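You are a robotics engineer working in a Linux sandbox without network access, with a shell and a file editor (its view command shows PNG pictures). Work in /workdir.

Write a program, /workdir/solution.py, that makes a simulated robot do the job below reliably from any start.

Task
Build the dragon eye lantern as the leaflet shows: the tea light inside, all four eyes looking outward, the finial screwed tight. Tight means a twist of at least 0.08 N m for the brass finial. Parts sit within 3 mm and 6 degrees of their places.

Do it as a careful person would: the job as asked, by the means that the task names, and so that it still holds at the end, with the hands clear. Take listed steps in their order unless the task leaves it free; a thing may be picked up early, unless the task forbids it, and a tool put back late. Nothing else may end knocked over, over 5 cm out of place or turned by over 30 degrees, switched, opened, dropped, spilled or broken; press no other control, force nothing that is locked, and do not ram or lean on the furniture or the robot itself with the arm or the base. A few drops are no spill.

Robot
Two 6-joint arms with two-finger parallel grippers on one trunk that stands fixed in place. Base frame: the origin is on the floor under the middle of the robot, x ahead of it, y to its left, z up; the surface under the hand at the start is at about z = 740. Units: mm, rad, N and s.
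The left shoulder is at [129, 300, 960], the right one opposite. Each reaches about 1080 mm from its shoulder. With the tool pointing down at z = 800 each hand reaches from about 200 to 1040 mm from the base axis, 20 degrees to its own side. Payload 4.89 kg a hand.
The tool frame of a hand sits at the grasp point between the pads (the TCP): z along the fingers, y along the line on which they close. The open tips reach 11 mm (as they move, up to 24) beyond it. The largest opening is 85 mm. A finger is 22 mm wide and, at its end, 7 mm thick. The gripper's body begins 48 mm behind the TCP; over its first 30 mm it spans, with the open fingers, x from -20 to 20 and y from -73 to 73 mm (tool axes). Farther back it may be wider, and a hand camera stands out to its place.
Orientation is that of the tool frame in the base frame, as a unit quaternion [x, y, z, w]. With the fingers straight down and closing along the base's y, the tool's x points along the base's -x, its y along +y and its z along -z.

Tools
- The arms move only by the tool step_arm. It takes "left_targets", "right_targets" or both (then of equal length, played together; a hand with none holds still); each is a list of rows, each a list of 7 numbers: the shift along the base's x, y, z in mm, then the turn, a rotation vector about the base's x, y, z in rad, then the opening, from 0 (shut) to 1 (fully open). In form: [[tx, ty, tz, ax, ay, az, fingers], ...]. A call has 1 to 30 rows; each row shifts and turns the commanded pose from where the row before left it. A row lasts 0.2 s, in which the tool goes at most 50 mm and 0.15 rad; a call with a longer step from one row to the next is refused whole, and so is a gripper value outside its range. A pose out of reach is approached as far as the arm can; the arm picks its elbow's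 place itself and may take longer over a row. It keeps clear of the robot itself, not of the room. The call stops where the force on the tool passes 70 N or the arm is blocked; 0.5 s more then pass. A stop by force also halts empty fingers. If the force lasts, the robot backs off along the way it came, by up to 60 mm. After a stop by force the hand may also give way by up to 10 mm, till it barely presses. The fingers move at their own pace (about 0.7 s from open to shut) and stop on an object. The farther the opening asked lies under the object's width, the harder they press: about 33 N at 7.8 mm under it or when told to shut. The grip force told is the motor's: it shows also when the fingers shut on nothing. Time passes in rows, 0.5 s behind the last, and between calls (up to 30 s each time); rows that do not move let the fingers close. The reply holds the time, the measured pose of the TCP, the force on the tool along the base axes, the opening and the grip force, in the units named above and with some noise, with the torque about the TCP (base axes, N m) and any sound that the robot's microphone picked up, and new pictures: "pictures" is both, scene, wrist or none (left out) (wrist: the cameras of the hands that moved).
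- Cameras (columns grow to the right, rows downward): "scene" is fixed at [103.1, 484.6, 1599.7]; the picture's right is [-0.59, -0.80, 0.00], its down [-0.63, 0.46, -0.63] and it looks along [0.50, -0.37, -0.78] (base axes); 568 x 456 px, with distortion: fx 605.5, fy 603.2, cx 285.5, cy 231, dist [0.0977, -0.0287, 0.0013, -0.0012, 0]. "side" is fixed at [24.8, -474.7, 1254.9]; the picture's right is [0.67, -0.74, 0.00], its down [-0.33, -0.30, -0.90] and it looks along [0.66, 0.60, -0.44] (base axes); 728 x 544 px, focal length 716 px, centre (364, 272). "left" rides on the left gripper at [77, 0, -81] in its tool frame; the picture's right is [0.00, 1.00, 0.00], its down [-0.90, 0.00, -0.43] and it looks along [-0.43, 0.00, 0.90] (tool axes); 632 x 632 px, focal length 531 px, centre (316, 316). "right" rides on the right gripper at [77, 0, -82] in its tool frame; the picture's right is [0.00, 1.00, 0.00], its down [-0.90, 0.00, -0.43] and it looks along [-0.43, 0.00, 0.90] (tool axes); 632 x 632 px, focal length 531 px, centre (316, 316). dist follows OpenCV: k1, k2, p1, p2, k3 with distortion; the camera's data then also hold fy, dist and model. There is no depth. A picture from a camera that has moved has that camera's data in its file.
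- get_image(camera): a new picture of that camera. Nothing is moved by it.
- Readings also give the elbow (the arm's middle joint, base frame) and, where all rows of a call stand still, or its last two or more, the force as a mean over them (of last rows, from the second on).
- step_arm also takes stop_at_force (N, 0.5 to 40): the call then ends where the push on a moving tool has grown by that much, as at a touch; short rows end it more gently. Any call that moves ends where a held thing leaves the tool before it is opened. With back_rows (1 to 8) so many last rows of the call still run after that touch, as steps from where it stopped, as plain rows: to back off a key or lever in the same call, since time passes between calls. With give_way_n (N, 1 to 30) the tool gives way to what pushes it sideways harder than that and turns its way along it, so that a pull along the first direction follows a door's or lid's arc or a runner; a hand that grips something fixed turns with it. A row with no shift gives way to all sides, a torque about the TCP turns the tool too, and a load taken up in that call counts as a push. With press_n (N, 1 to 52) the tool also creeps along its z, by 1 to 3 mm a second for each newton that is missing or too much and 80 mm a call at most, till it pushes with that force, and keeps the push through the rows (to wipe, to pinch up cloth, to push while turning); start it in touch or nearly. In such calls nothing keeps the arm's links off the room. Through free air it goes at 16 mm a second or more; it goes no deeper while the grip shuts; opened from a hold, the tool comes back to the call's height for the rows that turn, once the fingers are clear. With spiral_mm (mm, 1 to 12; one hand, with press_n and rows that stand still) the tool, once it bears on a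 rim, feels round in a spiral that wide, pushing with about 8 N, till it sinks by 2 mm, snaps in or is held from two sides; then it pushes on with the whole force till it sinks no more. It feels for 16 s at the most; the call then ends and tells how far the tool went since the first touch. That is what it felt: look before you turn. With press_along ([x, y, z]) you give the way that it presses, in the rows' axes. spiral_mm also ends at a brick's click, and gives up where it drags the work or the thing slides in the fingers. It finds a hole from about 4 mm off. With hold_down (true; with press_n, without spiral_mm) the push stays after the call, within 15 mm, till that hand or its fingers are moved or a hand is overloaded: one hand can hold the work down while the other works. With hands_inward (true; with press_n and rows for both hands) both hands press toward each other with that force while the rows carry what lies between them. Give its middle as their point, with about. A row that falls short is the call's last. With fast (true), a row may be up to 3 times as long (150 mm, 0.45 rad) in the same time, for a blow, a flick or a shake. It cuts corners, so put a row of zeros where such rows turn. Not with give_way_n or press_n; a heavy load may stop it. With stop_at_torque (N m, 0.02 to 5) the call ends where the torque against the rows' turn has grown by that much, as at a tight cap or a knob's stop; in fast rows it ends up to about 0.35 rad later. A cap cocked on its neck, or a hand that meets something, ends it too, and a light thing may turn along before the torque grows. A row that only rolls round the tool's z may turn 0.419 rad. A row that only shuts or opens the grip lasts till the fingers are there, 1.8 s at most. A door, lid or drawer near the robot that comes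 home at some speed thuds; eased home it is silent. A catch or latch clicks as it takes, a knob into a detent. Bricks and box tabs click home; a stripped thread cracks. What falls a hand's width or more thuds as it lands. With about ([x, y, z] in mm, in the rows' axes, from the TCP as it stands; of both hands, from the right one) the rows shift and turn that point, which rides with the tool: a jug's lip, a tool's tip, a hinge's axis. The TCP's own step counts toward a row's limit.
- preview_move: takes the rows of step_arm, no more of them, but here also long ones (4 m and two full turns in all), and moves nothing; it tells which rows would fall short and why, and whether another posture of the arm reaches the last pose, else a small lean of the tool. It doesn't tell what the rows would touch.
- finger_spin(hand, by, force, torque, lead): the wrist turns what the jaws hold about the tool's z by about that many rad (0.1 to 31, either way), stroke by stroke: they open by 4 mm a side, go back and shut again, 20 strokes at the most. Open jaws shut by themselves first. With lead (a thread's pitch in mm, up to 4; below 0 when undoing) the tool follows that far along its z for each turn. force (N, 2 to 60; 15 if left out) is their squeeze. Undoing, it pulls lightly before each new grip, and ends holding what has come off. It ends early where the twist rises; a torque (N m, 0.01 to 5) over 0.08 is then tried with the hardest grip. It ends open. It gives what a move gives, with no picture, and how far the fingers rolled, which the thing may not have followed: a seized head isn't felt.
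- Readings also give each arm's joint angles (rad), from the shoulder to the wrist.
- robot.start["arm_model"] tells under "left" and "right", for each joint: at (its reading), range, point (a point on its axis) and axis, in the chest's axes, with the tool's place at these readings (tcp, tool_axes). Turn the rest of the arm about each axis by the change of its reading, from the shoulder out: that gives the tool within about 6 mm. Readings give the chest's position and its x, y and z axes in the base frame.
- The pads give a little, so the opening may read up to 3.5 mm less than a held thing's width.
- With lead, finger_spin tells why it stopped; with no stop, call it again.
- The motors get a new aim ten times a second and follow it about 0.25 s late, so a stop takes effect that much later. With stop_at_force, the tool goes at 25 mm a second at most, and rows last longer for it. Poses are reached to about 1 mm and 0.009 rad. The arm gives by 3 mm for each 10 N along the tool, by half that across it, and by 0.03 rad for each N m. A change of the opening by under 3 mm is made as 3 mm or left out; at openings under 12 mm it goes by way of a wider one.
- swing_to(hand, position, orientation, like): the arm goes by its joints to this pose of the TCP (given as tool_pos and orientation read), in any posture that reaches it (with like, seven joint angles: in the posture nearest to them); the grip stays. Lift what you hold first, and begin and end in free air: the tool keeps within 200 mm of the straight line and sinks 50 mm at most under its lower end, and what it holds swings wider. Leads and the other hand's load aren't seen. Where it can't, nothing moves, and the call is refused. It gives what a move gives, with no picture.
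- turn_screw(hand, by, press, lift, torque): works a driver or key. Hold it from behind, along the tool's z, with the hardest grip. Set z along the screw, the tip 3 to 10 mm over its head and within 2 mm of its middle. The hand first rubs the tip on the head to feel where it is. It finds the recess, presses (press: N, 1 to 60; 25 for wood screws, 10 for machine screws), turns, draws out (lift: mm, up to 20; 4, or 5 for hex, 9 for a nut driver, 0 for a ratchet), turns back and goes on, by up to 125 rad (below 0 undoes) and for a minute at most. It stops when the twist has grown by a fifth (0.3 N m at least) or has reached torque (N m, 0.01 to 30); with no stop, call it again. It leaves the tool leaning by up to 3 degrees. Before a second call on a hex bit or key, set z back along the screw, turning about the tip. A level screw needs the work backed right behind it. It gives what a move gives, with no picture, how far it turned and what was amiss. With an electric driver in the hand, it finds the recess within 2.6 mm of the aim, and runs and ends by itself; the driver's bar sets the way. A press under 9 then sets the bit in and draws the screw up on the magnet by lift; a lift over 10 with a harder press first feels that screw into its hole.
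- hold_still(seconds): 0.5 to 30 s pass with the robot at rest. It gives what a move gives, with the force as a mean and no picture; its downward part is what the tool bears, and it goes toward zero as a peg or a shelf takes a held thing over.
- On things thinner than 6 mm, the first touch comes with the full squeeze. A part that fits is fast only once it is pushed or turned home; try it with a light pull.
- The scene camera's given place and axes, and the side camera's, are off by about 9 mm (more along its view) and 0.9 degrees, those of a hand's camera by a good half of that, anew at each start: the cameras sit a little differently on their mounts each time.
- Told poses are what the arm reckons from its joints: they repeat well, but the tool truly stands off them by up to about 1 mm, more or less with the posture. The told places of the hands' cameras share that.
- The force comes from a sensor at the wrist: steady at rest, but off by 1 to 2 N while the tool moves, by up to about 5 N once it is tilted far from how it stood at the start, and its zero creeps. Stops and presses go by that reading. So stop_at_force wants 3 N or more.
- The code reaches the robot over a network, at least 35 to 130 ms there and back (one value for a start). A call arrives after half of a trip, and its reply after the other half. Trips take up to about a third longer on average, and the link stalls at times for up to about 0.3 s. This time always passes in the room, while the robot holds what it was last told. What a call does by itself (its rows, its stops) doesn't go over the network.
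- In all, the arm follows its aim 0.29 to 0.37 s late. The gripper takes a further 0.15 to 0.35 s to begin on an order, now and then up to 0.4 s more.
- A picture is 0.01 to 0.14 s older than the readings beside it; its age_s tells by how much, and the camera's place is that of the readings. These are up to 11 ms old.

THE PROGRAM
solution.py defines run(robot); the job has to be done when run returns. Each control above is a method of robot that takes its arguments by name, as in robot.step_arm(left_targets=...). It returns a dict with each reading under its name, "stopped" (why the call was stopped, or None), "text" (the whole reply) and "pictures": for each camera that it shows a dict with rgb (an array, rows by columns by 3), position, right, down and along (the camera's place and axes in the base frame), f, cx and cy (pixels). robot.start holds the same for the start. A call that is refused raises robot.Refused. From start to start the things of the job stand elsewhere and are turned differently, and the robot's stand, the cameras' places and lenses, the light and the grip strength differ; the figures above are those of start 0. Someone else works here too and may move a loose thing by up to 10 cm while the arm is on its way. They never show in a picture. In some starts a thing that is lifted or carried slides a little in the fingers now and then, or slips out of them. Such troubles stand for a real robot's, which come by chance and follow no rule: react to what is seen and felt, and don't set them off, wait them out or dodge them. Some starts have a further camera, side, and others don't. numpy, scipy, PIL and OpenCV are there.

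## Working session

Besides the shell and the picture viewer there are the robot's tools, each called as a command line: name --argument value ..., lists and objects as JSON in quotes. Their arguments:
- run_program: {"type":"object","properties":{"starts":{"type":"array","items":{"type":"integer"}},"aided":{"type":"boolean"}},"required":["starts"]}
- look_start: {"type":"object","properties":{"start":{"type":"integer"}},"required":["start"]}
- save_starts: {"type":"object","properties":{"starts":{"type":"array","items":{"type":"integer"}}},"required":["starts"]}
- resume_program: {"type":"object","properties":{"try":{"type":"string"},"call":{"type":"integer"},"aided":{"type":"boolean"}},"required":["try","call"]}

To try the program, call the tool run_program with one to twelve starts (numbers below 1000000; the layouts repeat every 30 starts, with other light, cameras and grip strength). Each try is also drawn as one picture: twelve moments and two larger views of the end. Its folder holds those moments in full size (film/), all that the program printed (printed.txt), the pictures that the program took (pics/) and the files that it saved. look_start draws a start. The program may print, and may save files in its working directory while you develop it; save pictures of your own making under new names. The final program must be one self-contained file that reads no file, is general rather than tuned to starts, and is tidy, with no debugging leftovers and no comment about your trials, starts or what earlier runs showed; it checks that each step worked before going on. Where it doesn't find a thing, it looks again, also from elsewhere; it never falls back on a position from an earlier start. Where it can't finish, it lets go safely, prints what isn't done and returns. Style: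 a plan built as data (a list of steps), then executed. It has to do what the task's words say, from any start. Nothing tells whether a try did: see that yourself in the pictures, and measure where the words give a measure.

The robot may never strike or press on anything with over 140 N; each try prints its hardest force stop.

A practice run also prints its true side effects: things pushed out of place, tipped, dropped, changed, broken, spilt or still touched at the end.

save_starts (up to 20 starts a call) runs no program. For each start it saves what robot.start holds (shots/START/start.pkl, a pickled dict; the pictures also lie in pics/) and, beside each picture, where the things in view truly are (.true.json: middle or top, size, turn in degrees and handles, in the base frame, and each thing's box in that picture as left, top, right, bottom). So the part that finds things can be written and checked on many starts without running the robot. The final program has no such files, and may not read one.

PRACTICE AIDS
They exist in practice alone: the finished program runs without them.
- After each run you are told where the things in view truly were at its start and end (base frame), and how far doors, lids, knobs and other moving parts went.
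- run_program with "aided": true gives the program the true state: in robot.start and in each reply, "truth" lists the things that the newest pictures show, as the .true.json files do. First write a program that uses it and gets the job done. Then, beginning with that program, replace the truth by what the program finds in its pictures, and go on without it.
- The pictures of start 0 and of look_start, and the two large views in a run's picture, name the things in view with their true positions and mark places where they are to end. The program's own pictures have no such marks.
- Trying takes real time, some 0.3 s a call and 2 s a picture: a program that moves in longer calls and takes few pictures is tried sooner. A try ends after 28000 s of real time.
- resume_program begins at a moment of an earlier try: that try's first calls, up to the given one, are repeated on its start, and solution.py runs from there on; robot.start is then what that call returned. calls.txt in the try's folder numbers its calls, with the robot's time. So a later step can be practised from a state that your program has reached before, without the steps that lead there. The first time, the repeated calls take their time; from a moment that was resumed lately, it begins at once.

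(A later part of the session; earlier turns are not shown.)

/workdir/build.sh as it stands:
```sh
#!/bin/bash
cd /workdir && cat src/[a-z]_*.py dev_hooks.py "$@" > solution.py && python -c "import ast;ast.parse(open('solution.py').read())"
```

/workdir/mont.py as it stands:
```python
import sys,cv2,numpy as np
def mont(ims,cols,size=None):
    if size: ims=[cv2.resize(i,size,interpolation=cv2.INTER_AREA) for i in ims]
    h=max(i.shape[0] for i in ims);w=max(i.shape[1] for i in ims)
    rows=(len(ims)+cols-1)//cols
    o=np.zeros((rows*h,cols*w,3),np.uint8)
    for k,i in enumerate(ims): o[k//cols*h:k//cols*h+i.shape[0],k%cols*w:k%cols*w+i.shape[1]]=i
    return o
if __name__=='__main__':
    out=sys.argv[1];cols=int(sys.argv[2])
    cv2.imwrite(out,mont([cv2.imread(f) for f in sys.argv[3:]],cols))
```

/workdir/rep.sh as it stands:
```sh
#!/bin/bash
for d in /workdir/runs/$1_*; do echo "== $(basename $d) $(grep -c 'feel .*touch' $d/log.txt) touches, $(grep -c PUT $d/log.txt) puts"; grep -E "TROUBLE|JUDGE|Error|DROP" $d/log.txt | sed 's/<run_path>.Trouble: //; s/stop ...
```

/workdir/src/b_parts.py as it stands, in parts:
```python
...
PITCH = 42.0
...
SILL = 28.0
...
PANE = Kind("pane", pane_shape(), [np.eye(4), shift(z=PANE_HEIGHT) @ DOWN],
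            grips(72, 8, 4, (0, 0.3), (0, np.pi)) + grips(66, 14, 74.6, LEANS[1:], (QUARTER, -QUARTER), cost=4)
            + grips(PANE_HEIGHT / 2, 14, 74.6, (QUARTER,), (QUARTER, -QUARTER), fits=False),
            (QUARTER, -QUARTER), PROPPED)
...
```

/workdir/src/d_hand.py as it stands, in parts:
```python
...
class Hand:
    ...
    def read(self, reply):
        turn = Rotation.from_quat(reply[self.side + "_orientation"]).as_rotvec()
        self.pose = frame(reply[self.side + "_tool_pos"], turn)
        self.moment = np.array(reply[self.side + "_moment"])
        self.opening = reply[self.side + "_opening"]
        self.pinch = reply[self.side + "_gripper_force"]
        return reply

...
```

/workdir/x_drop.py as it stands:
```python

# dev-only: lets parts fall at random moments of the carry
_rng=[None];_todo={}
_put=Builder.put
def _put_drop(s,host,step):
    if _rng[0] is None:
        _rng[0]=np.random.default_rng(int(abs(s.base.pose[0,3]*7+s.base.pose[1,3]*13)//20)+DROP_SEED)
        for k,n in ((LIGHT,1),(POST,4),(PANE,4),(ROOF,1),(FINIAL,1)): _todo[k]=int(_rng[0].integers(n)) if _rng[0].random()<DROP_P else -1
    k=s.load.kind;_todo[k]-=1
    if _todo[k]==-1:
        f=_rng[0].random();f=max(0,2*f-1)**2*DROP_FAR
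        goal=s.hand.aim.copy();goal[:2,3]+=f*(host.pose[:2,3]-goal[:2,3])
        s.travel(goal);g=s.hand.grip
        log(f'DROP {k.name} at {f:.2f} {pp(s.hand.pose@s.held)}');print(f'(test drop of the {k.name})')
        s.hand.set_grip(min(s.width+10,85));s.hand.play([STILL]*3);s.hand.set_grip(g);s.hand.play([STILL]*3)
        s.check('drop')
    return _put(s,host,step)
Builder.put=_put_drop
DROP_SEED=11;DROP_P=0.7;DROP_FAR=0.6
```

run_program --starts '[130,131,132,133,134,135,136,137,138,139,152,158]' --aided true

```text
start 130: the program ran to its end; ended at 857 s after 406 calls; force stops 0; side effects: none; picture: runs/061_start130/film.png
truly, at the start (base frame, mm): lantern base middle [613.0, 218.0, 754.0], turned -54.0 degrees; electric tea light middle [441.0, 83.0, 761.0], turned -114.0 degrees; grooved post middle [508.0, 86.0, 802.0], turned -93.0 degrees; eye pane middle [422.0, 399.0, 793.0], turned -82.0 degrees; grooved post middle [555.0, 84.0, 802.0], turned -93.0 degrees; eye pane middle [471.0, 406.0, 793.0], turned -82.0 degrees; grooved post middle [603.0, 81.0, 802.0], turned -93.0 degrees; eye pane middle [521.0, 413.0, 793.0], turned -82.0 degrees; grooved post middle [651.0, 79.0, 802.0], turned -93.0 degrees; eye pane middle [571.0, 420.0, 793.0], turned -82.0 degrees; lantern roof middle [588.0, -46.0, 772.0], turned 28.0 degrees; brass finial middle [460.0, 504.0, 755.0], turned -91.0 degrees; post holder middle [579.0, 83.0, 753.0], turned -93.0 degrees; pane holder middle [502.0, 411.0, 753.0], turned -82.0 degrees; leaflet middle [842.0, 116.0, 873.0], turned -81.0 degrees; spacer pillar middle [530.0, -265.0, 776.0], turned -90.0 degrees
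truly, at the end (base frame, mm): lantern base middle [613.0, 218.0, 754.0], turned -54.0 degrees; grooved post middle [623.0, 277.0, 802.0], turned -55.0 degrees; grooved post middle [603.0, 160.0, 802.0], turned -144.0 degrees; eye pane middle [650.0, 245.0, 809.0], turned 126.0 degrees; grooved post middle [554.0, 228.0, 802.0], turned -54.0 degrees; eye pane middle [576.0, 192.0, 809.0], turned -54.0 degrees; grooved post middle [672.0, 209.0, 802.0], turned -54.0 degrees; eye pane middle [639.0, 181.0, 809.0], turned 36.0 degrees; lantern roof middle [613.0, 218.0, 877.0], turned 126.0 degrees; brass finial middle [613.0, 218.0, 914.0], turned 180.0 degrees; post holder middle [579.0, 83.0, 753.0], turned -93.0 degrees; leaflet middle [842.0, 116.0, 873.0], turned -81.0 degrees; thick washer middle [478.0, -394.0, 759.0], turned -90.0 degrees; pane holder middle [502.0, 411.0, 753.0], turned -82.0 degrees; bridge bar middle [425.0, -570.0, 744.0], turned -88.0 degrees; centring pin middle [530.0, -385.0, 768.0], turned -90.0 degrees
Trouble: the roof slipped out of the fingers.
Trouble: the roof is not where it should be.
The lantern is built; the finial took a twist of 0.18 N m.

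start 131: the program ran to its end; ended at 780 s after 379 calls; force stops 0; side effects: none; picture: runs/061_start131/film.png
truly, at the start (base frame, mm): lantern base middle [648.0, 247.0, 754.0], turned 131.0 degrees; electric tea light middle [518.0, -122.0, 761.0], turned -38.0 degrees; grooved post middle [581.0, 53.0, 802.0], turned -104.0 degrees; eye pane middle [481.0, 428.0, 793.0], turned -85.0 degrees; grooved post middle [627.0, 42.0, 802.0], turned -104.0 degrees; eye pane middle [531.0, 432.0, 793.0], turned -85.0 degrees; grooved post middle [674.0, 30.0, 802.0], turned -104.0 degrees; eye pane middle [581.0, 436.0, 793.0], turned -85.0 degrees; grooved post middle [721.0, 19.0, 802.0], turned -104.0 degrees; eye pane middle [631.0, 440.0, 793.0], turned -85.0 degrees; lantern roof middle [629.0, -102.0, 772.0], turned -80.0 degrees; brass finial middle [801.0, 197.0, 755.0], turned -110.0 degrees; post holder middle [651.0, 36.0, 753.0], turned -104.0 degrees; pane holder middle [561.0, 434.0, 753.0], turned -85.0 degrees; nylon bush middle [578.0, -256.0, 761.0], turned -90.0 degrees; spacer pillar middle [630.0, -265.0, 776.0], turned -90.0 degrees
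truly, at the end (base frame, mm): lantern base middle [649.0, 247.0, 754.0], turned 131.0 degrees; grooved post middle [644.0, 187.0, 802.0], turned -139.0 degrees; grooved post middle [590.0, 251.0, 802.0], turned -49.0 degrees; eye pane middle [614.0, 216.0, 809.0], turned -50.0 degrees; grooved post middle [708.0, 242.0, 802.0], turned -49.0 degrees; eye pane middle [678.0, 211.0, 809.0], turned 41.0 degrees; lantern roof middle [650.0, 246.0, 877.0], turned -49.0 degrees; brass finial middle [650.0, 246.0, 914.0], turned -130.0 degrees; pane holder middle [561.0, 434.0, 753.0], turned -85.0 degrees; post holder middle [651.0, 36.0, 753.0], turned -104.0 degrees; leaflet middle [958.0, 171.0, 873.0], turned -85.0 degrees; bridge bar middle [525.0, -570.0, 744.0], turned -88.0 degrees; thick washer middle [578.0, -394.0, 759.0], turned -90.0 degrees; thick washer middle [578.0, -348.0, 759.0], turned -90.0 degrees; centring pin middle [630.0, -385.0, 768.0], turned -90.0 degrees; nylon bush middle [578.0, -302.0, 761.0], turned -90.0 degrees
The lantern is built; the finial took a twist of 0.19 N m.

start 132: the program ran to its end; ended at 920 s after 437 calls; force stops 0; side effects: none; picture: runs/061_start132/film.png
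truly, at the start (base frame, mm): lantern base middle [677.0, 143.0, 754.0], turned -2.0 degrees; electric tea light middle [584.0, -56.0, 761.0], turned 14.0 degrees; grooved post middle [667.0, 26.0, 802.0], turned -121.0 degrees; eye pane middle [611.0, 305.0, 793.0], turned -83.0 degrees; grooved post middle [708.0, 1.0, 802.0], turned -121.0 degrees; eye pane middle [661.0, 311.0, 793.0], turned -83.0 degrees; grooved post middle [749.0, -24.0, 802.0], turned -121.0 degrees; eye pane middle [711.0, 318.0, 793.0], turned -83.0 degrees; grooved post middle [790.0, -49.0, 802.0], turned -121.0 degrees; eye pane middle [760.0, 324.0, 793.0], turned -83.0 degrees; lantern roof middle [784.0, -193.0, 772.0], turned 161.0 degrees; brass finial middle [831.0, 339.0, 755.0], turned 158.0 degrees; pane holder middle [691.0, 315.0, 753.0], turned -83.0 degrees; post holder middle [729.0, -11.0, 753.0], turned -121.0 degrees; nylon bush middle [628.0, -356.0, 761.0], turned -90.0 degrees; spacer pillar middle [680.0, -365.0, 776.0], turned -90.0 degrees
truly, at the end (base frame, mm): lantern base middle [677.0, 143.0, 754.0], turned -2.0 degrees; eye pane middle [675.0, 97.0, 809.0], turned -2.0 degrees; grooved post middle [637.0, 186.0, 802.0], turned -93.0 degrees; grooved post middle [717.0, 99.0, 802.0], turned -92.0 degrees; eye pane middle [631.0, 145.0, 809.0], turned -92.0 degrees; grooved post middle [633.0, 102.0, 802.0], turned -93.0 degrees; lantern roof middle [677.0, 143.0, 877.0], turned 177.0 degrees; brass finial middle [677.0, 143.0, 914.0], turned 129.0 degrees; post holder middle [729.0, -11.0, 753.0], turned -121.0 degrees; pane holder middle [691.0, 315.0, 753.0], turned -83.0 degrees; leaflet middle [1017.0, 134.0, 873.0], turned -106.0 degrees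; thick washer middle [628.0, -494.0, 759.0], turned -90.0 degrees; thick washer middle [628.0, -448.0, 759.0], turned -90.0 degrees; nylon bush middle [628.0, -402.0, 761.0], turned -90.0 degrees
The lantern is built; the finial took a twist of 0.20 N m.

start 133: the program ran to its end; ended at 841 s after 404 calls; force stops 0; side effects: none; picture: runs/061_start133/film.png
truly, at the start (base frame, mm): lantern base middle [596.0, 119.0, 754.0], turned -84.0 degrees; electric tea light middle [572.0, -167.0, 761.0], turned 74.0 degrees; grooved post middle [581.0, -28.0, 802.0], turned -94.0 degrees; eye pane middle [557.0, 354.0, 793.0], turned -101.0 degrees; grooved post middle [629.0, -32.0, 802.0], turned -94.0 degrees; eye pane middle [607.0, 344.0, 793.0], turned -101.0 degrees; grooved post middle [677.0, -35.0, 802.0], turned -94.0 degrees; eye pane middle [656.0, 335.0, 793.0], turned -101.0 degrees; grooved post middle [725.0, -39.0, 802.0], turned -94.0 degrees; eye pane middle [705.0, 325.0, 793.0], turned -101.0 degrees; lantern roof middle [810.0, -167.0, 772.0], turned -1.0 degrees; brass finial middle [712.0, 197.0, 755.0], turned 105.0 degrees; post holder middle [653.0, -34.0, 753.0], turned -94.0 degrees; spacer pillar middle [630.0, -365.0, 776.0], turned -90.0 degrees; nylon bush middle [578.0, -356.0, 761.0], turned -90.0 degrees; pane holder middle [637.0, 338.0, 753.0], turned -101.0 degrees
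truly, at the end (base frame, mm): lantern base middle [596.0, 118.0, 754.0], turned -86.0 degrees; grooved post middle [635.0, 163.0, 802.0], turned -86.0 degrees; grooved post middle [551.0, 157.0, 802.0], turned -86.0 degrees; eye pane middle [599.0, 73.0, 809.0], turned 4.0 degrees; grooved post middle [641.0, 79.0, 802.0], turned -86.0 degrees; eye pane middle [641.0, 121.0, 809.0], turned 94.0 degrees; grooved post middle [557.0, 73.0, 802.0], turned -86.0 degrees; eye pane middle [550.0, 115.0, 809.0], turned -86.0 degrees; lantern roof middle [595.0, 118.0, 877.0], turned 4.0 degrees; brass finial middle [595.0, 118.0, 914.0], turned 100.0 degrees; post holder middle [653.0, -34.0, 753.0], turned -94.0 degrees; leaflet middle [879.0, 194.0, 873.0], turned -94.0 degrees; pane holder middle [636.0, 338.0, 753.0], turned -101.0 degrees; thick washer middle [578.0, -494.0, 759.0], turned -90.0 degrees; thick washer middle [578.0, -448.0, 759.0], turned -90.0 degrees; nylon bush middle [578.0, -402.0, 761.0], turned -90.0 degrees
Trouble: the pane is not where it should be.
The lantern is built; the finial took a twist of 0.18 N m.

start 134: the program ran to its end; ended at 861 s after 401 calls; force stops 0; side effects: none; picture: runs/061_start134/film.png
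truly, at the start (base frame, mm): lantern base middle [644.0, 214.0, 754.0], turned -177.0 degrees; electric tea light middle [503.0, 225.0, 761.0], turned 38.0 degrees; grooved post middle [534.0, 66.0, 802.0], turned -96.0 degrees; eye pane middle [473.0, 397.0, 793.0], turned -65.0 degrees; grooved post middle [582.0, 61.0, 802.0], turned -96.0 degrees; eye pane middle [518.0, 418.0, 793.0], turned -65.0 degrees; grooved post middle [630.0, 56.0, 802.0], turned -96.0 degrees; eye pane middle [563.0, 439.0, 793.0], turned -65.0 degrees; grooved post middle [677.0, 51.0, 802.0], turned -96.0 degrees; eye pane middle [608.0, 461.0, 793.0], turned -65.0 degrees; lantern roof middle [523.0, -109.0, 772.0], turned 56.0 degrees; brass finial middle [461.0, 298.0, 755.0], turned -49.0 degrees; post holder middle [606.0, 59.0, 753.0], turned -96.0 degrees; pane holder middle [546.0, 431.0, 753.0], turned -65.0 degrees; spacer pillar middle [530.0, -265.0, 776.0], turned -90.0 degrees; nylon bush middle [478.0, -256.0, 761.0], turned -90.0 degrees
truly, at the end (base frame, mm): lantern base middle [644.0, 214.0, 754.0], turned -177.0 degrees; grooved post middle [684.0, 258.0, 802.0], turned -86.0 degrees; eye pane middle [647.0, 168.0, 809.0], turned 4.0 degrees; grooved post middle [600.0, 253.0, 802.0], turned -86.0 degrees; grooved post middle [689.0, 174.0, 802.0], turned -86.0 degrees; eye pane middle [598.0, 211.0, 809.0], turned -87.0 degrees; grooved post middle [605.0, 169.0, 802.0], turned -86.0 degrees; eye pane middle [690.0, 216.0, 809.0], turned 94.0 degrees; lantern roof middle [644.0, 213.0, 877.0], turned 94.0 degrees; brass finial middle [644.0, 213.0, 914.0], turned -109.0 degrees; leaflet middle [858.0, 295.0, 873.0], turned -99.0 degrees; post holder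 middle [606.0, 59.0, 753.0], turned -96.0 degrees; thick washer middle [478.0, -394.0, 759.0], turned -90.0 degrees; bridge bar middle [425.0, -570.0, 744.0], turned -88.0 degrees; centring pin middle [530.0, -385.0, 768.0], turned -90.0 degrees; pane holder middle [545.0, 431.0, 753.0], turned -65.0 degrees
The lantern is built; the finial took a twist of 0.18 N m.

start 135: the program ran to its end; ended at 762 s after 382 calls; force stops 0; side effects: none; picture: runs/061_start135/film.png
truly, at the start (base frame, mm): lantern base middle [577.0, 102.0, 754.0], turned 69.0 degrees; electric tea light middle [469.0, -158.0, 761.0], turned 133.0 degrees; grooved post middle [457.0, -77.0, 802.0], turned -70.0 degrees; eye pane middle [578.0, 314.0, 793.0], turned -79.0 degrees; grooved post middle [502.0, -60.0, 802.0], turned -70.0 degrees; eye pane middle [627.0, 323.0, 793.0], turned -79.0 degrees; grooved post middle [547.0, -43.0, 802.0], turned -70.0 degrees; eye pane middle [676.0, 332.0, 793.0], turned -79.0 degrees; grooved post middle [592.0, -27.0, 802.0], turned -70.0 degrees; eye pane middle [726.0, 342.0, 793.0], turned -79.0 degrees; lantern roof middle [664.0, -195.0, 772.0], turned 94.0 degrees; brass finial middle [463.0, 248.0, 755.0], turned -2.0 degrees; post holder middle [525.0, -52.0, 753.0], turned -70.0 degrees; pane holder middle [657.0, 329.0, 753.0], turned -79.0 degrees; spacer pillar middle [580.0, -365.0, 776.0], turned -90.0 degrees; nylon bush middle [528.0, -356.0, 761.0], turned -90.0 degrees
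truly, at the end (base frame, mm): lantern base middle [577.0, 101.0, 754.0], turned 66.0 degrees; grooved post middle [522.0, 80.0, 802.0], turned -114.0 degrees; eye pane middle [558.0, 59.0, 810.0], turned -24.0 degrees; grooved post middle [632.0, 123.0, 802.0], turned -114.0 degrees; eye pane middle [619.0, 82.0, 809.0], turned 66.0 degrees; grooved post middle [598.0, 46.0, 802.0], turned -24.0 degrees; lantern roof middle [577.0, 100.0, 877.0], turned 66.0 degrees; brass finial middle [577.0, 100.0, 914.0], turned -15.0 degrees; post holder middle [525.0, -52.0, 753.0], turned -70.0 degrees; thick washer middle [528.0, -494.0, 759.0], turned -90.0 degrees; thick washer middle [528.0, -448.0, 759.0], turned -90.0 degrees; pane holder middle [658.0, 329.0, 753.0], turned -79.0 degrees; nylon bush middle [528.0, -402.0, 761.0], turned -90.0 degrees; centring pin middle [580.0, -485.0, 768.0], turned -90.0 degrees; spacer pillar middle [580.0, -425.0, 776.0], turned -90.0 degrees; nylon bush middle [528.0, -356.0, 761.0], turned -90.0 degrees
The lantern is built; the finial took a twist of 0.22 N m.

start 136: the program ran to its end; ended at 739 s after 357 calls; force stops 0; side effects: none; picture: runs/061_start136/film.png
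truly, at the start (base frame, mm): lantern base middle [568.0, 141.0, 754.0], turned -5.0 degrees; electric tea light middle [401.0, 38.0, 761.0], turned -49.0 degrees; grooved post middle [528.0, -31.0, 802.0], turned -69.0 degrees; eye pane middle [458.0, 380.0, 793.0], turned -104.0 degrees; grooved post middle [573.0, -13.0, 802.0], turned -69.0 degrees; eye pane middle [506.0, 368.0, 793.0], turned -104.0 degrees; grooved post middle [618.0, 4.0, 802.0], turned -69.0 degrees; eye pane middle [555.0, 356.0, 793.0], turned -104.0 degrees; grooved post middle [662.0, 22.0, 802.0], turned -69.0 degrees; eye pane middle [603.0, 344.0, 793.0], turned -104.0 degrees; lantern roof middle [516.0, -178.0, 772.0], turned 11.0 degrees; brass finial middle [441.0, 116.0, 755.0], turned -23.0 degrees; pane holder middle [536.0, 361.0, 753.0], turned -104.0 degrees; post holder middle [595.0, -5.0, 753.0], turned -69.0 degrees; spacer pillar middle [530.0, -315.0, 776.0], turned -90.0 degrees; nylon bush middle [478.0, -306.0, 761.0], turned -90.0 degrees
truly, at the end (base frame, mm): lantern base middle [568.0, 141.0, 754.0], turned -6.0 degrees; grooved post middle [530.0, 186.0, 802.0], turned -95.0 degrees; eye pane middle [563.0, 95.0, 809.0], turned -5.0 degrees; grooved post middle [605.0, 95.0, 802.0], turned -96.0 degrees; grooved post middle [522.0, 103.0, 802.0], turned -6.0 degrees; eye pane middle [522.0, 145.0, 809.0], turned -95.0 degrees; lantern roof middle [568.0, 141.0, 876.0], turned 84.0 degrees; brass finial middle [568.0, 141.0, 914.0], turned -38.0 degrees; post holder middle [595.0, -5.0, 753.0], turned -69.0 degrees; thick washer middle [478.0, -444.0, 759.0], turned -90.0 degrees; thick washer middle [478.0, -398.0, 759.0], turned -90.0 degrees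; pane holder middle [535.0, 361.0, 753.0], turned -104.0 degrees; centring pin middle [530.0, -435.0, 768.0], turned -90.0 degrees; leaflet middle [864.0, 251.0, 873.0], turned -84.0 degrees; nylon bush middle [478.0, -352.0, 761.0], turned -90.0 degrees; spacer pillar middle [530.0, -375.0, 776.0], turned -90.0 degrees
The lantern is built; the finial took a twist of 0.21 N m.

start 137: the program ran to its end; ended at 769 s after 377 calls; force stops 0; side effects: none; picture: runs/061_start137/film.png
truly, at the start (base frame, mm): lantern base middle [652.0, 129.0, 754.0], turned -63.0 degrees; electric tea light middle [636.0, -108.0, 761.0], turned 131.0 degrees; grooved post middle [513.0, -18.0, 802.0], turned -88.0 degrees; eye pane middle [531.0, 312.0, 793.0], turned -63.0 degrees; grooved post middle [561.0, -17.0, 802.0], turned -88.0 degrees; eye pane middle [575.0, 335.0, 793.0], turned -63.0 degrees; grooved post middle [609.0, -15.0, 802.0], turned -88.0 degrees; eye pane middle [620.0, 358.0, 793.0], turned -63.0 degrees; grooved post middle [657.0, -14.0, 802.0], turned -88.0 degrees; eye pane middle [664.0, 380.0, 793.0], turned -63.0 degrees; lantern roof middle [633.0, -228.0, 772.0], turned -113.0 degrees; brass finial middle [755.0, 350.0, 755.0], turned 86.0 degrees; post holder middle [585.0, -16.0, 753.0], turned -88.0 degrees; pane holder middle [602.0, 349.0, 753.0], turned -63.0 degrees; spacer pillar middle [580.0, -365.0, 776.0], turned -90.0 degrees; nylon bush middle [528.0, -356.0, 761.0], turned -90.0 degrees
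truly, at the end (base frame, mm): lantern base middle [652.0, 129.0, 754.0], turned -63.0 degrees; eye pane middle [673.0, 88.0, 809.0], turned 27.0 degrees; grooved post middle [595.0, 147.0, 802.0], turned -63.0 degrees; eye pane middle [611.0, 108.0, 809.0], turned -63.0 degrees; grooved post middle [708.0, 111.0, 802.0], turned -63.0 degrees; grooved post middle [634.0, 72.0, 802.0], turned -153.0 degrees; lantern roof middle [652.0, 128.0, 877.0], turned -63.0 degrees; brass finial middle [652.0, 128.0, 914.0], turned 88.0 degrees; leaflet middle [889.0, 82.0, 873.0], turned -78.0 degrees; post holder middle [585.0, -16.0, 753.0], turned -88.0 degrees; pane holder middle [602.0, 349.0, 753.0], turned -63.0 degrees; thick washer middle [528.0, -494.0, 759.0], turned -90.0 degrees; thick washer middle [528.0, -448.0, 759.0], turned -90.0 degrees; nylon bush middle [528.0, -402.0, 761.0], turned -90.0 degrees; centring pin middle [580.0, -485.0, 768.0], turned -90.0 degrees; spacer pillar middle [580.0, -425.0, 776.0], turned -90.0 degrees
The lantern is built; the finial took a twist of 0.18 N m.

start 138: the program ran to its end; ended at 767 s after 392 calls; force stops 0; side effects: none; picture: runs/061_start138/film.png
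truly, at the start (base frame, mm): lantern base middle [585.0, 152.0, 754.0], turned 157.0 degrees; electric tea light middle [415.0, 147.0, 761.0], turned 169.0 degrees; grooved post middle [423.0, -41.0, 802.0], turned -66.0 degrees; eye pane middle [393.0, 296.0, 793.0], turned -88.0 degrees; grooved post middle [467.0, -21.0, 802.0], turned -66.0 degrees; eye pane middle [443.0, 298.0, 793.0], turned -88.0 degrees; grooved post middle [511.0, -2.0, 802.0], turned -66.0 degrees; eye pane middle [493.0, 300.0, 793.0], turned -88.0 degrees; grooved post middle [555.0, 17.0, 802.0], turned -66.0 degrees; eye pane middle [543.0, 302.0, 793.0], turned -88.0 degrees; lantern roof middle [402.0, -229.0, 772.0], turned -166.0 degrees; brass finial middle [596.0, 403.0, 755.0], turned -127.0 degrees; pane holder middle [473.0, 299.0, 753.0], turned -88.0 degrees; post holder middle [489.0, -12.0, 753.0], turned -66.0 degrees; leaflet middle [823.0, 128.0, 873.0], turned -77.0 degrees
truly, at the end (base frame, mm): lantern base middle [586.0, 152.0, 754.0], turned 156.0 degrees; grooved post middle [607.0, 97.0, 802.0], turned -114.0 degrees; eye pane middle [567.0, 110.0, 809.0], turned -24.0 degrees; grooved post middle [530.0, 131.0, 802.0], turned -114.0 degrees; grooved post middle [641.0, 174.0, 802.0], turned -114.0 degrees; eye pane middle [627.0, 134.0, 809.0], turned 66.0 degrees; lantern roof middle [586.0, 152.0, 876.0], turned -114.0 degrees; brass finial middle [586.0, 152.0, 914.0], turned -159.0 degrees; leaflet middle [823.0, 128.0, 873.0], turned -77.0 degrees; thick washer middle [428.0, -494.0, 759.0], turned -90.0 degrees; centring pin middle [480.0, -485.0, 768.0], turned -90.0 degrees; thick washer middle [428.0, -448.0, 759.0], turned -90.0 degrees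; spacer pillar middle [480.0, -425.0, 776.0], turned -90.0 degrees; pane holder middle [474.0, 299.0, 753.0], turned -88.0 degrees; nylon bush middle [428.0, -402.0, 761.0], turned -90.0 degrees; post holder middle [489.0, -12.0, 753.0], turned -66.0 degrees
The lantern is built; the finial took a twist of 0.18 N m.

start 139: the program ran to its end; ended at 794 s after 376 calls; force stops 0; side effects: none; picture: runs/061_start139/film.png
truly, at the start (base frame, mm): lantern base middle [758.0, 149.0, 754.0], turned 63.0 degrees; electric tea light middle [831.0, -46.0, 761.0], turned 58.0 degrees; grooved post middle [613.0, 21.0, 802.0], turned -105.0 degrees; eye pane middle [565.0, 304.0, 793.0], turned -69.0 degrees; grooved post middle [659.0, 8.0, 802.0], turned -105.0 degrees; eye pane middle [612.0, 322.0, 793.0], turned -69.0 degrees; grooved post middle [705.0, -5.0, 802.0], turned -105.0 degrees; eye pane middle [658.0, 340.0, 793.0], turned -69.0 degrees; grooved post middle [752.0, -18.0, 802.0], turned -105.0 degrees; eye pane middle [705.0, 358.0, 793.0], turned -69.0 degrees; lantern roof middle [639.0, -228.0, 772.0], turned -168.0 degrees; brass finial middle [853.0, 322.0, 755.0], turned 171.0 degrees; post holder middle [682.0, 1.0, 753.0], turned -105.0 degrees; pane holder middle [640.0, 333.0, 753.0], turned -69.0 degrees; nylon bush middle [628.0, -356.0, 761.0], turned -90.0 degrees; spacer pillar middle [680.0, -365.0, 776.0], turned -90.0 degrees
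truly, at the end (base frame, mm): lantern base middle [758.0, 149.0, 754.0], turned 62.0 degrees; grooved post middle [776.0, 93.0, 802.0], turned -118.0 degrees; eye pane middle [737.0, 109.0, 809.0], turned -27.0 degrees; grooved post middle [701.0, 131.0, 802.0], turned -118.0 degrees; grooved post middle [815.0, 167.0, 802.0], turned -118.0 degrees; eye pane middle [799.0, 128.0, 809.0], turned 63.0 degrees; lantern roof middle [758.0, 149.0, 877.0], turned -118.0 degrees; brass finial middle [758.0, 149.0, 914.0], turned 151.0 degrees; post holder middle [682.0, 1.0, 753.0], turned -105.0 degrees; pane holder middle [640.0, 333.0, 753.0], turned -69.0 degrees; leaflet middle [1029.0, 11.0, 873.0], turned -78.0 degrees; thick washer middle [628.0, -494.0, 759.0], turned -90.0 degrees; thick washer middle [628.0, -448.0, 759.0], turned -90.0 degrees; nylon bush middle [628.0, -402.0, 761.0], turned -90.0 degrees
The lantern is built; the finial took a twist of 0.27 N m.

start 152: the program ran to its end; ended at 853 s after 392 calls; force stops 0; side effects: none; picture: runs/061_start152/film.png
truly, at the start (base frame, mm): lantern base middle [643.0, 141.0, 754.0], turned 105.0 degrees; electric tea light middle [463.0, 102.0, 761.0], turned -141.0 degrees; grooved post middle [471.0, 5.0, 802.0], turned -88.0 degrees; eye pane middle [465.0, 335.0, 793.0], turned -97.0 degrees; grooved post middle [519.0, 6.0, 802.0], turned -88.0 degrees; eye pane middle [514.0, 329.0, 793.0], turned -97.0 degrees; grooved post middle [567.0, 8.0, 802.0], turned -88.0 degrees; eye pane middle [564.0, 323.0, 793.0], turned -97.0 degrees; grooved post middle [615.0, 10.0, 802.0], turned -88.0 degrees; eye pane middle [613.0, 316.0, 793.0], turned -97.0 degrees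; lantern roof middle [550.0, -172.0, 772.0], turned -84.0 degrees; brass finial middle [749.0, 293.0, 755.0], turned 67.0 degrees; post holder middle [543.0, 7.0, 753.0], turned -88.0 degrees; spacer pillar middle [580.0, -365.0, 776.0], turned -90.0 degrees; nylon bush middle [528.0, -356.0, 761.0], turned -90.0 degrees; pane holder middle [545.0, 325.0, 753.0], turned -97.0 degrees
truly, at the end (base frame, mm): lantern base middle [643.0, 141.0, 754.0], turned 104.0 degrees; grooved post middle [673.0, 192.0, 802.0], turned -76.0 degrees; grooved post middle [592.0, 171.0, 802.0], turned -76.0 degrees; eye pane middle [655.0, 97.0, 809.0], turned 14.0 degrees; grooved post middle [694.0, 111.0, 802.0], turned -76.0 degrees; grooved post middle [613.0, 90.0, 802.0], turned -75.0 degrees; eye pane middle [599.0, 130.0, 809.0], turned -76.0 degrees; lantern roof middle [643.0, 141.0, 876.0], turned 15.0 degrees; brass finial middle [643.0, 141.0, 914.0], turned 49.0 degrees; post holder middle [543.0, 7.0, 753.0], turned -88.0 degrees; pane holder middle [545.0, 325.0, 753.0], turned -97.0 degrees; leaflet middle [936.0, 34.0, 873.0], turned -81.0 degrees; thick washer middle [528.0, -494.0, 759.0], turned -90.0 degrees; thick washer middle [528.0, -448.0, 759.0], turned -90.0 degrees; nylon bush middle [528.0, -402.0, 761.0], turned -90.0 degrees; centring pin middle [580.0, -485.0, 768.0], turned -90.0 degrees
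The lantern is built; the finial took a twist of 0.18 N m.

start 158: the program ran to its end; ended at 822 s after 420 calls; force stops 0; side effects: none; picture: runs/061_start158/film.png
truly, at the start (base frame, mm): lantern base middle [680.0, 147.0, 754.0], turned -73.0 degrees; electric tea light middle [518.0, 54.0, 761.0], turned -107.0 degrees; grooved post middle [589.0, 25.0, 802.0], turned -89.0 degrees; eye pane middle [502.0, 393.0, 793.0], turned -90.0 degrees; grooved post middle [637.0, 25.0, 802.0], turned -89.0 degrees; eye pane middle [552.0, 394.0, 793.0], turned -90.0 degrees; grooved post middle [685.0, 25.0, 802.0], turned -89.0 degrees; eye pane middle [602.0, 394.0, 793.0], turned -90.0 degrees; grooved post middle [733.0, 26.0, 802.0], turned -89.0 degrees; eye pane middle [652.0, 394.0, 793.0], turned -90.0 degrees; lantern roof middle [667.0, -139.0, 772.0], turned 180.0 degrees; brass finial middle [816.0, 274.0, 755.0], turned 110.0 degrees; pane holder middle [583.0, 394.0, 753.0], turned -90.0 degrees; post holder middle [661.0, 25.0, 753.0], turned -89.0 degrees; spacer pillar middle [630.0, -315.0, 776.0], turned -90.0 degrees; nylon bush middle [578.0, -306.0, 761.0], turned -90.0 degrees
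truly, at the end (base frame, mm): lantern base middle [680.0, 147.0, 754.0], turned -73.0 degrees; grooved post middle [628.0, 175.0, 802.0], turned -73.0 degrees; eye pane middle [693.0, 103.0, 809.0], turned 17.0 degrees; grooved post middle [733.0, 119.0, 802.0], turned -73.0 degrees; grooved post middle [652.0, 94.0, 802.0], turned -73.0 degrees; eye pane middle [636.0, 134.0, 809.0], turned -73.0 degrees; lantern roof middle [681.0, 147.0, 876.0], turned -163.0 degrees; brass finial middle [681.0, 147.0, 914.0], turned 99.0 degrees; post holder middle [661.0, 25.0, 753.0], turned -89.0 degrees; leaflet middle [981.0, 124.0, 873.0], turned -87.0 degrees; pane holder middle [583.0, 394.0, 753.0], turned -90.0 degrees; thick washer middle [578.0, -444.0, 759.0], turned -90.0 degrees; thick washer middle [578.0, -398.0, 759.0], turned -90.0 degrees; bridge bar middle [525.0, -620.0, 744.0], turned -88.0 degrees; nylon bush middle [578.0, -352.0, 761.0], turned -90.0 degrees; centring pin middle [630.0, -435.0, 768.0], turned -90.0 degrees
The lantern is built; the finial took a twist of 0.20 N m.
```

```bash
cd /workdir; cp solution_046.py solution.py; cp -r src src_061; ./rep.sh 061; grep -h "^mount" runs/061_*/log.txt
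```

```text
== 061_start130 12 touches, 11 puts
      1 TROUBLE the roof slipped out of the fingers n497 e0.82 t0.84 c0.98
      1 TROUBLE the roof is not where it should be n497 e0.12 t0.12 c0.30 BAD
      1 JUDGE light 0.5/0/0, post 0.8/-1/0, post 1.0/0/0, post 0.8/0/0, post 0.4/0/0, pane 2.2/0/0, pane 1.6/0/0, pane 1.3/0/0, pane 1.3/0/0, roof 0.5/0/0, inial 1.0/0/0 cpu=147
== 061_start131 13 touches, 11 puts
      1 JUDGE light 1.1/0/0, post 0.3/0/0, post 1.1/0/0, post 0.3/0/0, post 0.9/0/0, pane 1.3/0/0, pane 1.6/0/0, pane 2.6/-1/0, pane 2.6/0/0, roof 1.5/0/0, inial 1.7/-0/0 cpu=92
== 061_start132 12 touches, 11 puts
      1 JUDGE light 0.5/0/0, post 0.8/-1/0, post 0.7/-1/0, post 0.8/0/0, post 0.7/-1/0, pane 1.9/0/0, pane 1.9/0/0, pane 1.9/0/0, pane 2.3/-1/0, roof 0.5/-1/0, inial 1.0/0/0 cpu=193
== 061_start133 11 touches, 11 puts
      1 TROUBLE the pane is not where it should be n165 e0.40 t0.65 c0.78 BAD
      1 JUDGE light 1.1/0/0, post 0.2/0/0, post 0.2/0/0, post 0.2/0/0, post 0.2/0/0, pane 1.9/0/0, pane 0.9/0/0, pane 0.9/0/0, pane 1.9/0/0, roof 1.1/0/0, inial 1.4/0/0 cpu=150
== 061_start134 14 touches, 11 puts
      1 JUDGE light 1.1/0/0, post 0.3/1/0, post 0.8/1/0, post 0.9/1/0, post 1.1/1/0, pane 2.0/1/0, pane 1.0/0/0, pane 2.0/0/0, pane 1.9/1/0, roof 1.1/1/0, inial 1.4/-0/0 cpu=183
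== 061_start135 12 touches, 11 puts
      1 JUDGE light 0.5/0/0, post 0.5/0/0, post 0.8/0/0, post 0.9/0/0, post 0.5/0/0, pane 1.9/0/0, pane 1.9/0/0, pane 1.9/0/0, pane 1.9/0/0, roof 1.1/0/0, inial 1.4/0/0 cpu=105
== 061_start136 11 touches, 11 puts
      1 JUDGE light 0.5/-0/0, post 1.2/1/0, post 1.3/1/0, post 0.4/0/0, post 0.6/0/0, pane 1.2/0/0, pane 2.0/1/0, pane 1.1/0/0, pane 2.1/1/0, roof 0.5/0/0, inial 1.0/-0/0 cpu=91
== 061_start137 12 touches, 11 puts
      1 JUDGE light 0.5/-0/0, post 0.6/0/0, post 0.6/0/0, post 0.6/0/0, post 0.6/0/0, pane 1.8/0/0, pane 1.8/0/0, pane 1.1/0/0, pane 1.1/0/0, roof 1.1/0/0, inial 1.4/0/0 cpu=103
== 061_start138 13 touches, 11 puts
      1 JUDGE light 0.5/-0/0, post 0.5/0/0, post 0.6/0/0, post 0.8/0/0, post 0.9/0/0, pane 1.9/0/0, pane 1.9/0/0, pane 0.7/0/0, pane 1.9/0/0, roof 0.5/0/0, inial 1.0/0/0 cpu=89
== 061_start139 13 touches, 11 puts
      1 JUDGE light 0.5/-0/0, post 1.0/0/0, post 0.7/0/0, post 0.7/0/0, post 0.7/1/0, pane 1.0/1/0, pane 2.0/0/0, pane 2.0/1/0, pane 1.0/0/0, roof 0.5/0/0, inial 1.0/0/0 cpu=100
== 061_start152 12 touches, 11 puts
      1 JUDGE light 0.5/0/0, post 0.6/0/0, post 0.6/0/0, post 0.6/0/0, post 0.6/1/0, pane 1.2/0/0, pane 1.7/0/0, pane 1.2/0/0, pane 1.2/0/0, roof 0.5/1/0, inial 1.0/-0/0 cpu=150
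== 061_start158 11 touches, 11 puts
      1 JUDGE light 1.1/0/0, post 0.5/-1/0, post 0.5/0/0, post 0.6/0/0, post 0.6/0/0, pane 2.0/0/0, pane 1.7/0/0, pane 1.7/0/0, pane 1.7/0/0, roof 1.1/-0/0, inial 1.4/0/0 cpu=94
mount [-1.89 -0.3   2.63] rot [ 0.24  0.05 -0.25] wall 690
mount [-0.66 -2.89  0.19] rot [-0.16  0.23 -0.63] wall 698
mount [0.92 4.02 5.3 ] rot [-0.33 -0.3  -0.23] wall 604
mount [6.68 1.6  9.63] rot [-0.29  0.22  0.12] wall 604
mount [ 3.37 -1.39  2.12] rot [-0.07  0.07  0.17] wall 702
mount [0.22 1.07 7.23] rot [ 0.3  -0.26 -0.05] wall 606
mount [ 1.43 -3.24  1.89] rot [ 0.23 -0.4   0.42] wall 654
mount [ 3.01 -1.62 14.16] rot [ 0.18  0.22 -0.29] wall 608
mount [-2.23  2.59 -4.03] rot [ 0.06  0.24 -0.15] wall 606
mount [-1.54  0.71 -6.18] rot [-0.45  0.    0.07] wall 604
mount [0.82 5.32 5.3 ] rot [ 0.36  0.04 -0.02] wall 604
mount [ 1.66 -2.17  7.07] rot [-0.33 -0.35 -0.72] wall 656
```

```bash
cd /workdir; grep -h JUDGE runs/04[35]_*/log.txt | grep -o "pane [0-9.]*" | sort | uniq -c | tr '\n' ' '; echo; grep -n -B14 -A22 TROUBLE runs/061_start133/log.txt | cut -c1-200; python - <<'E'
exec(open('off.py').read())
print(PANE.shape.low,PANE.shape.high,PITCH,SILL)
E
```

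```text
      2 pane 0.8       1 pane 0.9       2 pane 1.0       6 pane 1.1       9 pane 1.2       5 pane 1.3       5 pane 1.4       5 pane 1.5       5 pane 1.6       2 pane 1.7       7 pane 1.8       7 pane 1.9       1 pane 116.2       1 pane 126.8       1 pane 153.8       1 pane 190.1       5 pane 2.0       1 pane 2.2       3 pane 2.3       3 pane 2.4 
145-    load n266 e0.84 t0.78 c1.00 [-0.31  0.04  0.09] [ 0.04  0.12 -0.02] held [ 0.36 -0.28 88.86] rot [0.28 0.37 0.01]
146-    fit base n520 e0.88 t0.87 c0.99 [0.16 0.09 0.05] [ 0.  0. -0.]
147-    home [0.4  0.15 0.19] [0.58 0.45 0.19] [-0.19  0.11  0.07]
148-  feel 10N to 830.8 call 132 t=254.5 p=[558.7  72.4 841. ] F=[-0.2  0.2  0.5] M=[-0.01  0.01 -0.01] w=16.1 gf=31.0 stop=row 17 : touch []
149-  grip 24 call 133 t=256.0 p=[558.7  72.3 841. ] F=[-0.2 -0.1 -0.2] M=[ 0.01 -0.02  0.  ] w=24.1 gf=0.0 stop=None []
150-  grip 85.0 call 136 t=260.7 p=[558.3  72.5 891.9] F=[-0.4  0.3 -0.5] M=[-0.04 -0.06 -0.01] w=85.0 gf=0.0 stop=None []
151-  look 31 call 137 t=260.7 at [558.12  72.63 891.91] rot [ 0.14 -0.15  5.78]
152-    fit base n604 e0.87 t0.86 c0.94 [-0.18  0.2  -0.11] [0.   0.   0.04]
153-    fit post n223 e0.85 t0.82 c1.00 [-0.2   0.    0.18] [-0.06  0.32  0.25]
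154-== call 137 t=260.7 cpu=69
155-PICK pane [562.77 351.95 751.8 ] rot [   2.37   -2.66 -100.85] grip [ 0.   0.  88.5] rot [  0.   0. 180.]
156-  look 32 call 139 t=264.8 at [558.86 352.54 892.65] rot [-2.05 -2.25 78.85]
157-    fit pane holder n798 e0.69 t0.72 c0.82 [0.76 0.18 0.21] [ 0.    0.   -0.21]
158-    fit pane n165 e0.40 t0.65 c0.78 BAD [ 0.15 -0.31 -0.02] [-0.15 -0.74 -0.41]
159:TROUBLE the pane is not where it should be n165 e0.40 t0.65 c0.78 BAD
160-FIND pane
161-  look 33 call 142 t=272.0 at [484.99 353.43 994.18] rot [ 0.02 -0.13 -0.15]
162-  look 34 call 144 t=275.4 at [ 571.44  322.6  1029.3 ] rot [ 14.93  22.13 -67.7 ]
163-  look 35 call 146 t=280.4 at [532.37 284.88 994.1 ] rot [ 0.16  0.02 68.86]
164-    seated pane True pane holder
165-== call 146 t=280.4 cpu=74
166-PICK pane [563.44 352.28 751.58] rot [   2.26   -2.68 -101.14] grip [ 0.   0.  88.5] rot [  0.   0. 180.]
167-  look 36 call 148 t=284.9 at [558.11 353.02 892.03] rot [-2.63 -2.25 78.73]
168-    fit pane holder n795 e0.69 t0.70 c0.79 [-0.03 -0.03 -0.21] [0.   0.   0.05]
169-    fit pane n177 e0.62 t0.78 c0.77 [-0.11 -0.12  0.02] [-0.02 -0.24 -0.06]
170-  grip -5.0 call 152 t=295.0 p=[558.5 353.2 840.3] F=[-0.5 -0.1 -0.2] M=[ 0.   -0.08  0.01] w=3.8 gf=30.9 stop=None []
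171-  look 37 call 155 t=298.4 at [558.45 353.09 956.89] rot [-2.61 -2.2  78.72]
172-    load n174 e0.81 t0.68 c0.82 [-0.05 -0.1   1.3 ] [-0.06 -0.12 -0.02] held [ 0.05 -0.05 87.26] rot [  -0.05    0.2  -179.98]
173-== call 155 t=298.4 cpu=77
174-PUT
175-  look 38 call 157 t=302.5 at [591.6  159.84 956.99] rot [0.19 0.1  6.2 ]
176-    load n174 e0.79 t0.79 c0.90 [ 0.01 -0.   -0.27] [ 0.04 -0.05 -0.06] held [ 0.04 -0.05 87.53] rot [   0.03    0.15 -179.92]
177-    fit base n577 e0.82 t0.84 c0.89 [-0.01 -0.49  0.04] [0.   0.   0.07]
178-    fit post n38 e0.50 t0.40 c0.00 BAD [-0.01  0.08 -0.  ] [-0.05 -0.01  0.03]
179-    fit post n107 e0.85 t0.88 c1.00 [0.  0.3 0. ] [-0.16  0.04 -0.11]
180-  look 39 call 160 t=306.0 at [591.62 159.87 948.73] rot [0.19 0.07 5.69]
181-    load n173 e0.79 t0.75 c0.90 [-0.31  0.02 -0.01] [ 0.03  0.18 -0.04] held [ 0.35 -0.   87.53] rot [  -0.25    0.08 -179.88]
[-37.3  -6.5   0. ] [37.3   1.96 82.8 ] 42.0 28.0
```

```bash
cd /workdir; ./build.sh x_drop.py && echo ok
```

```text
ok
```

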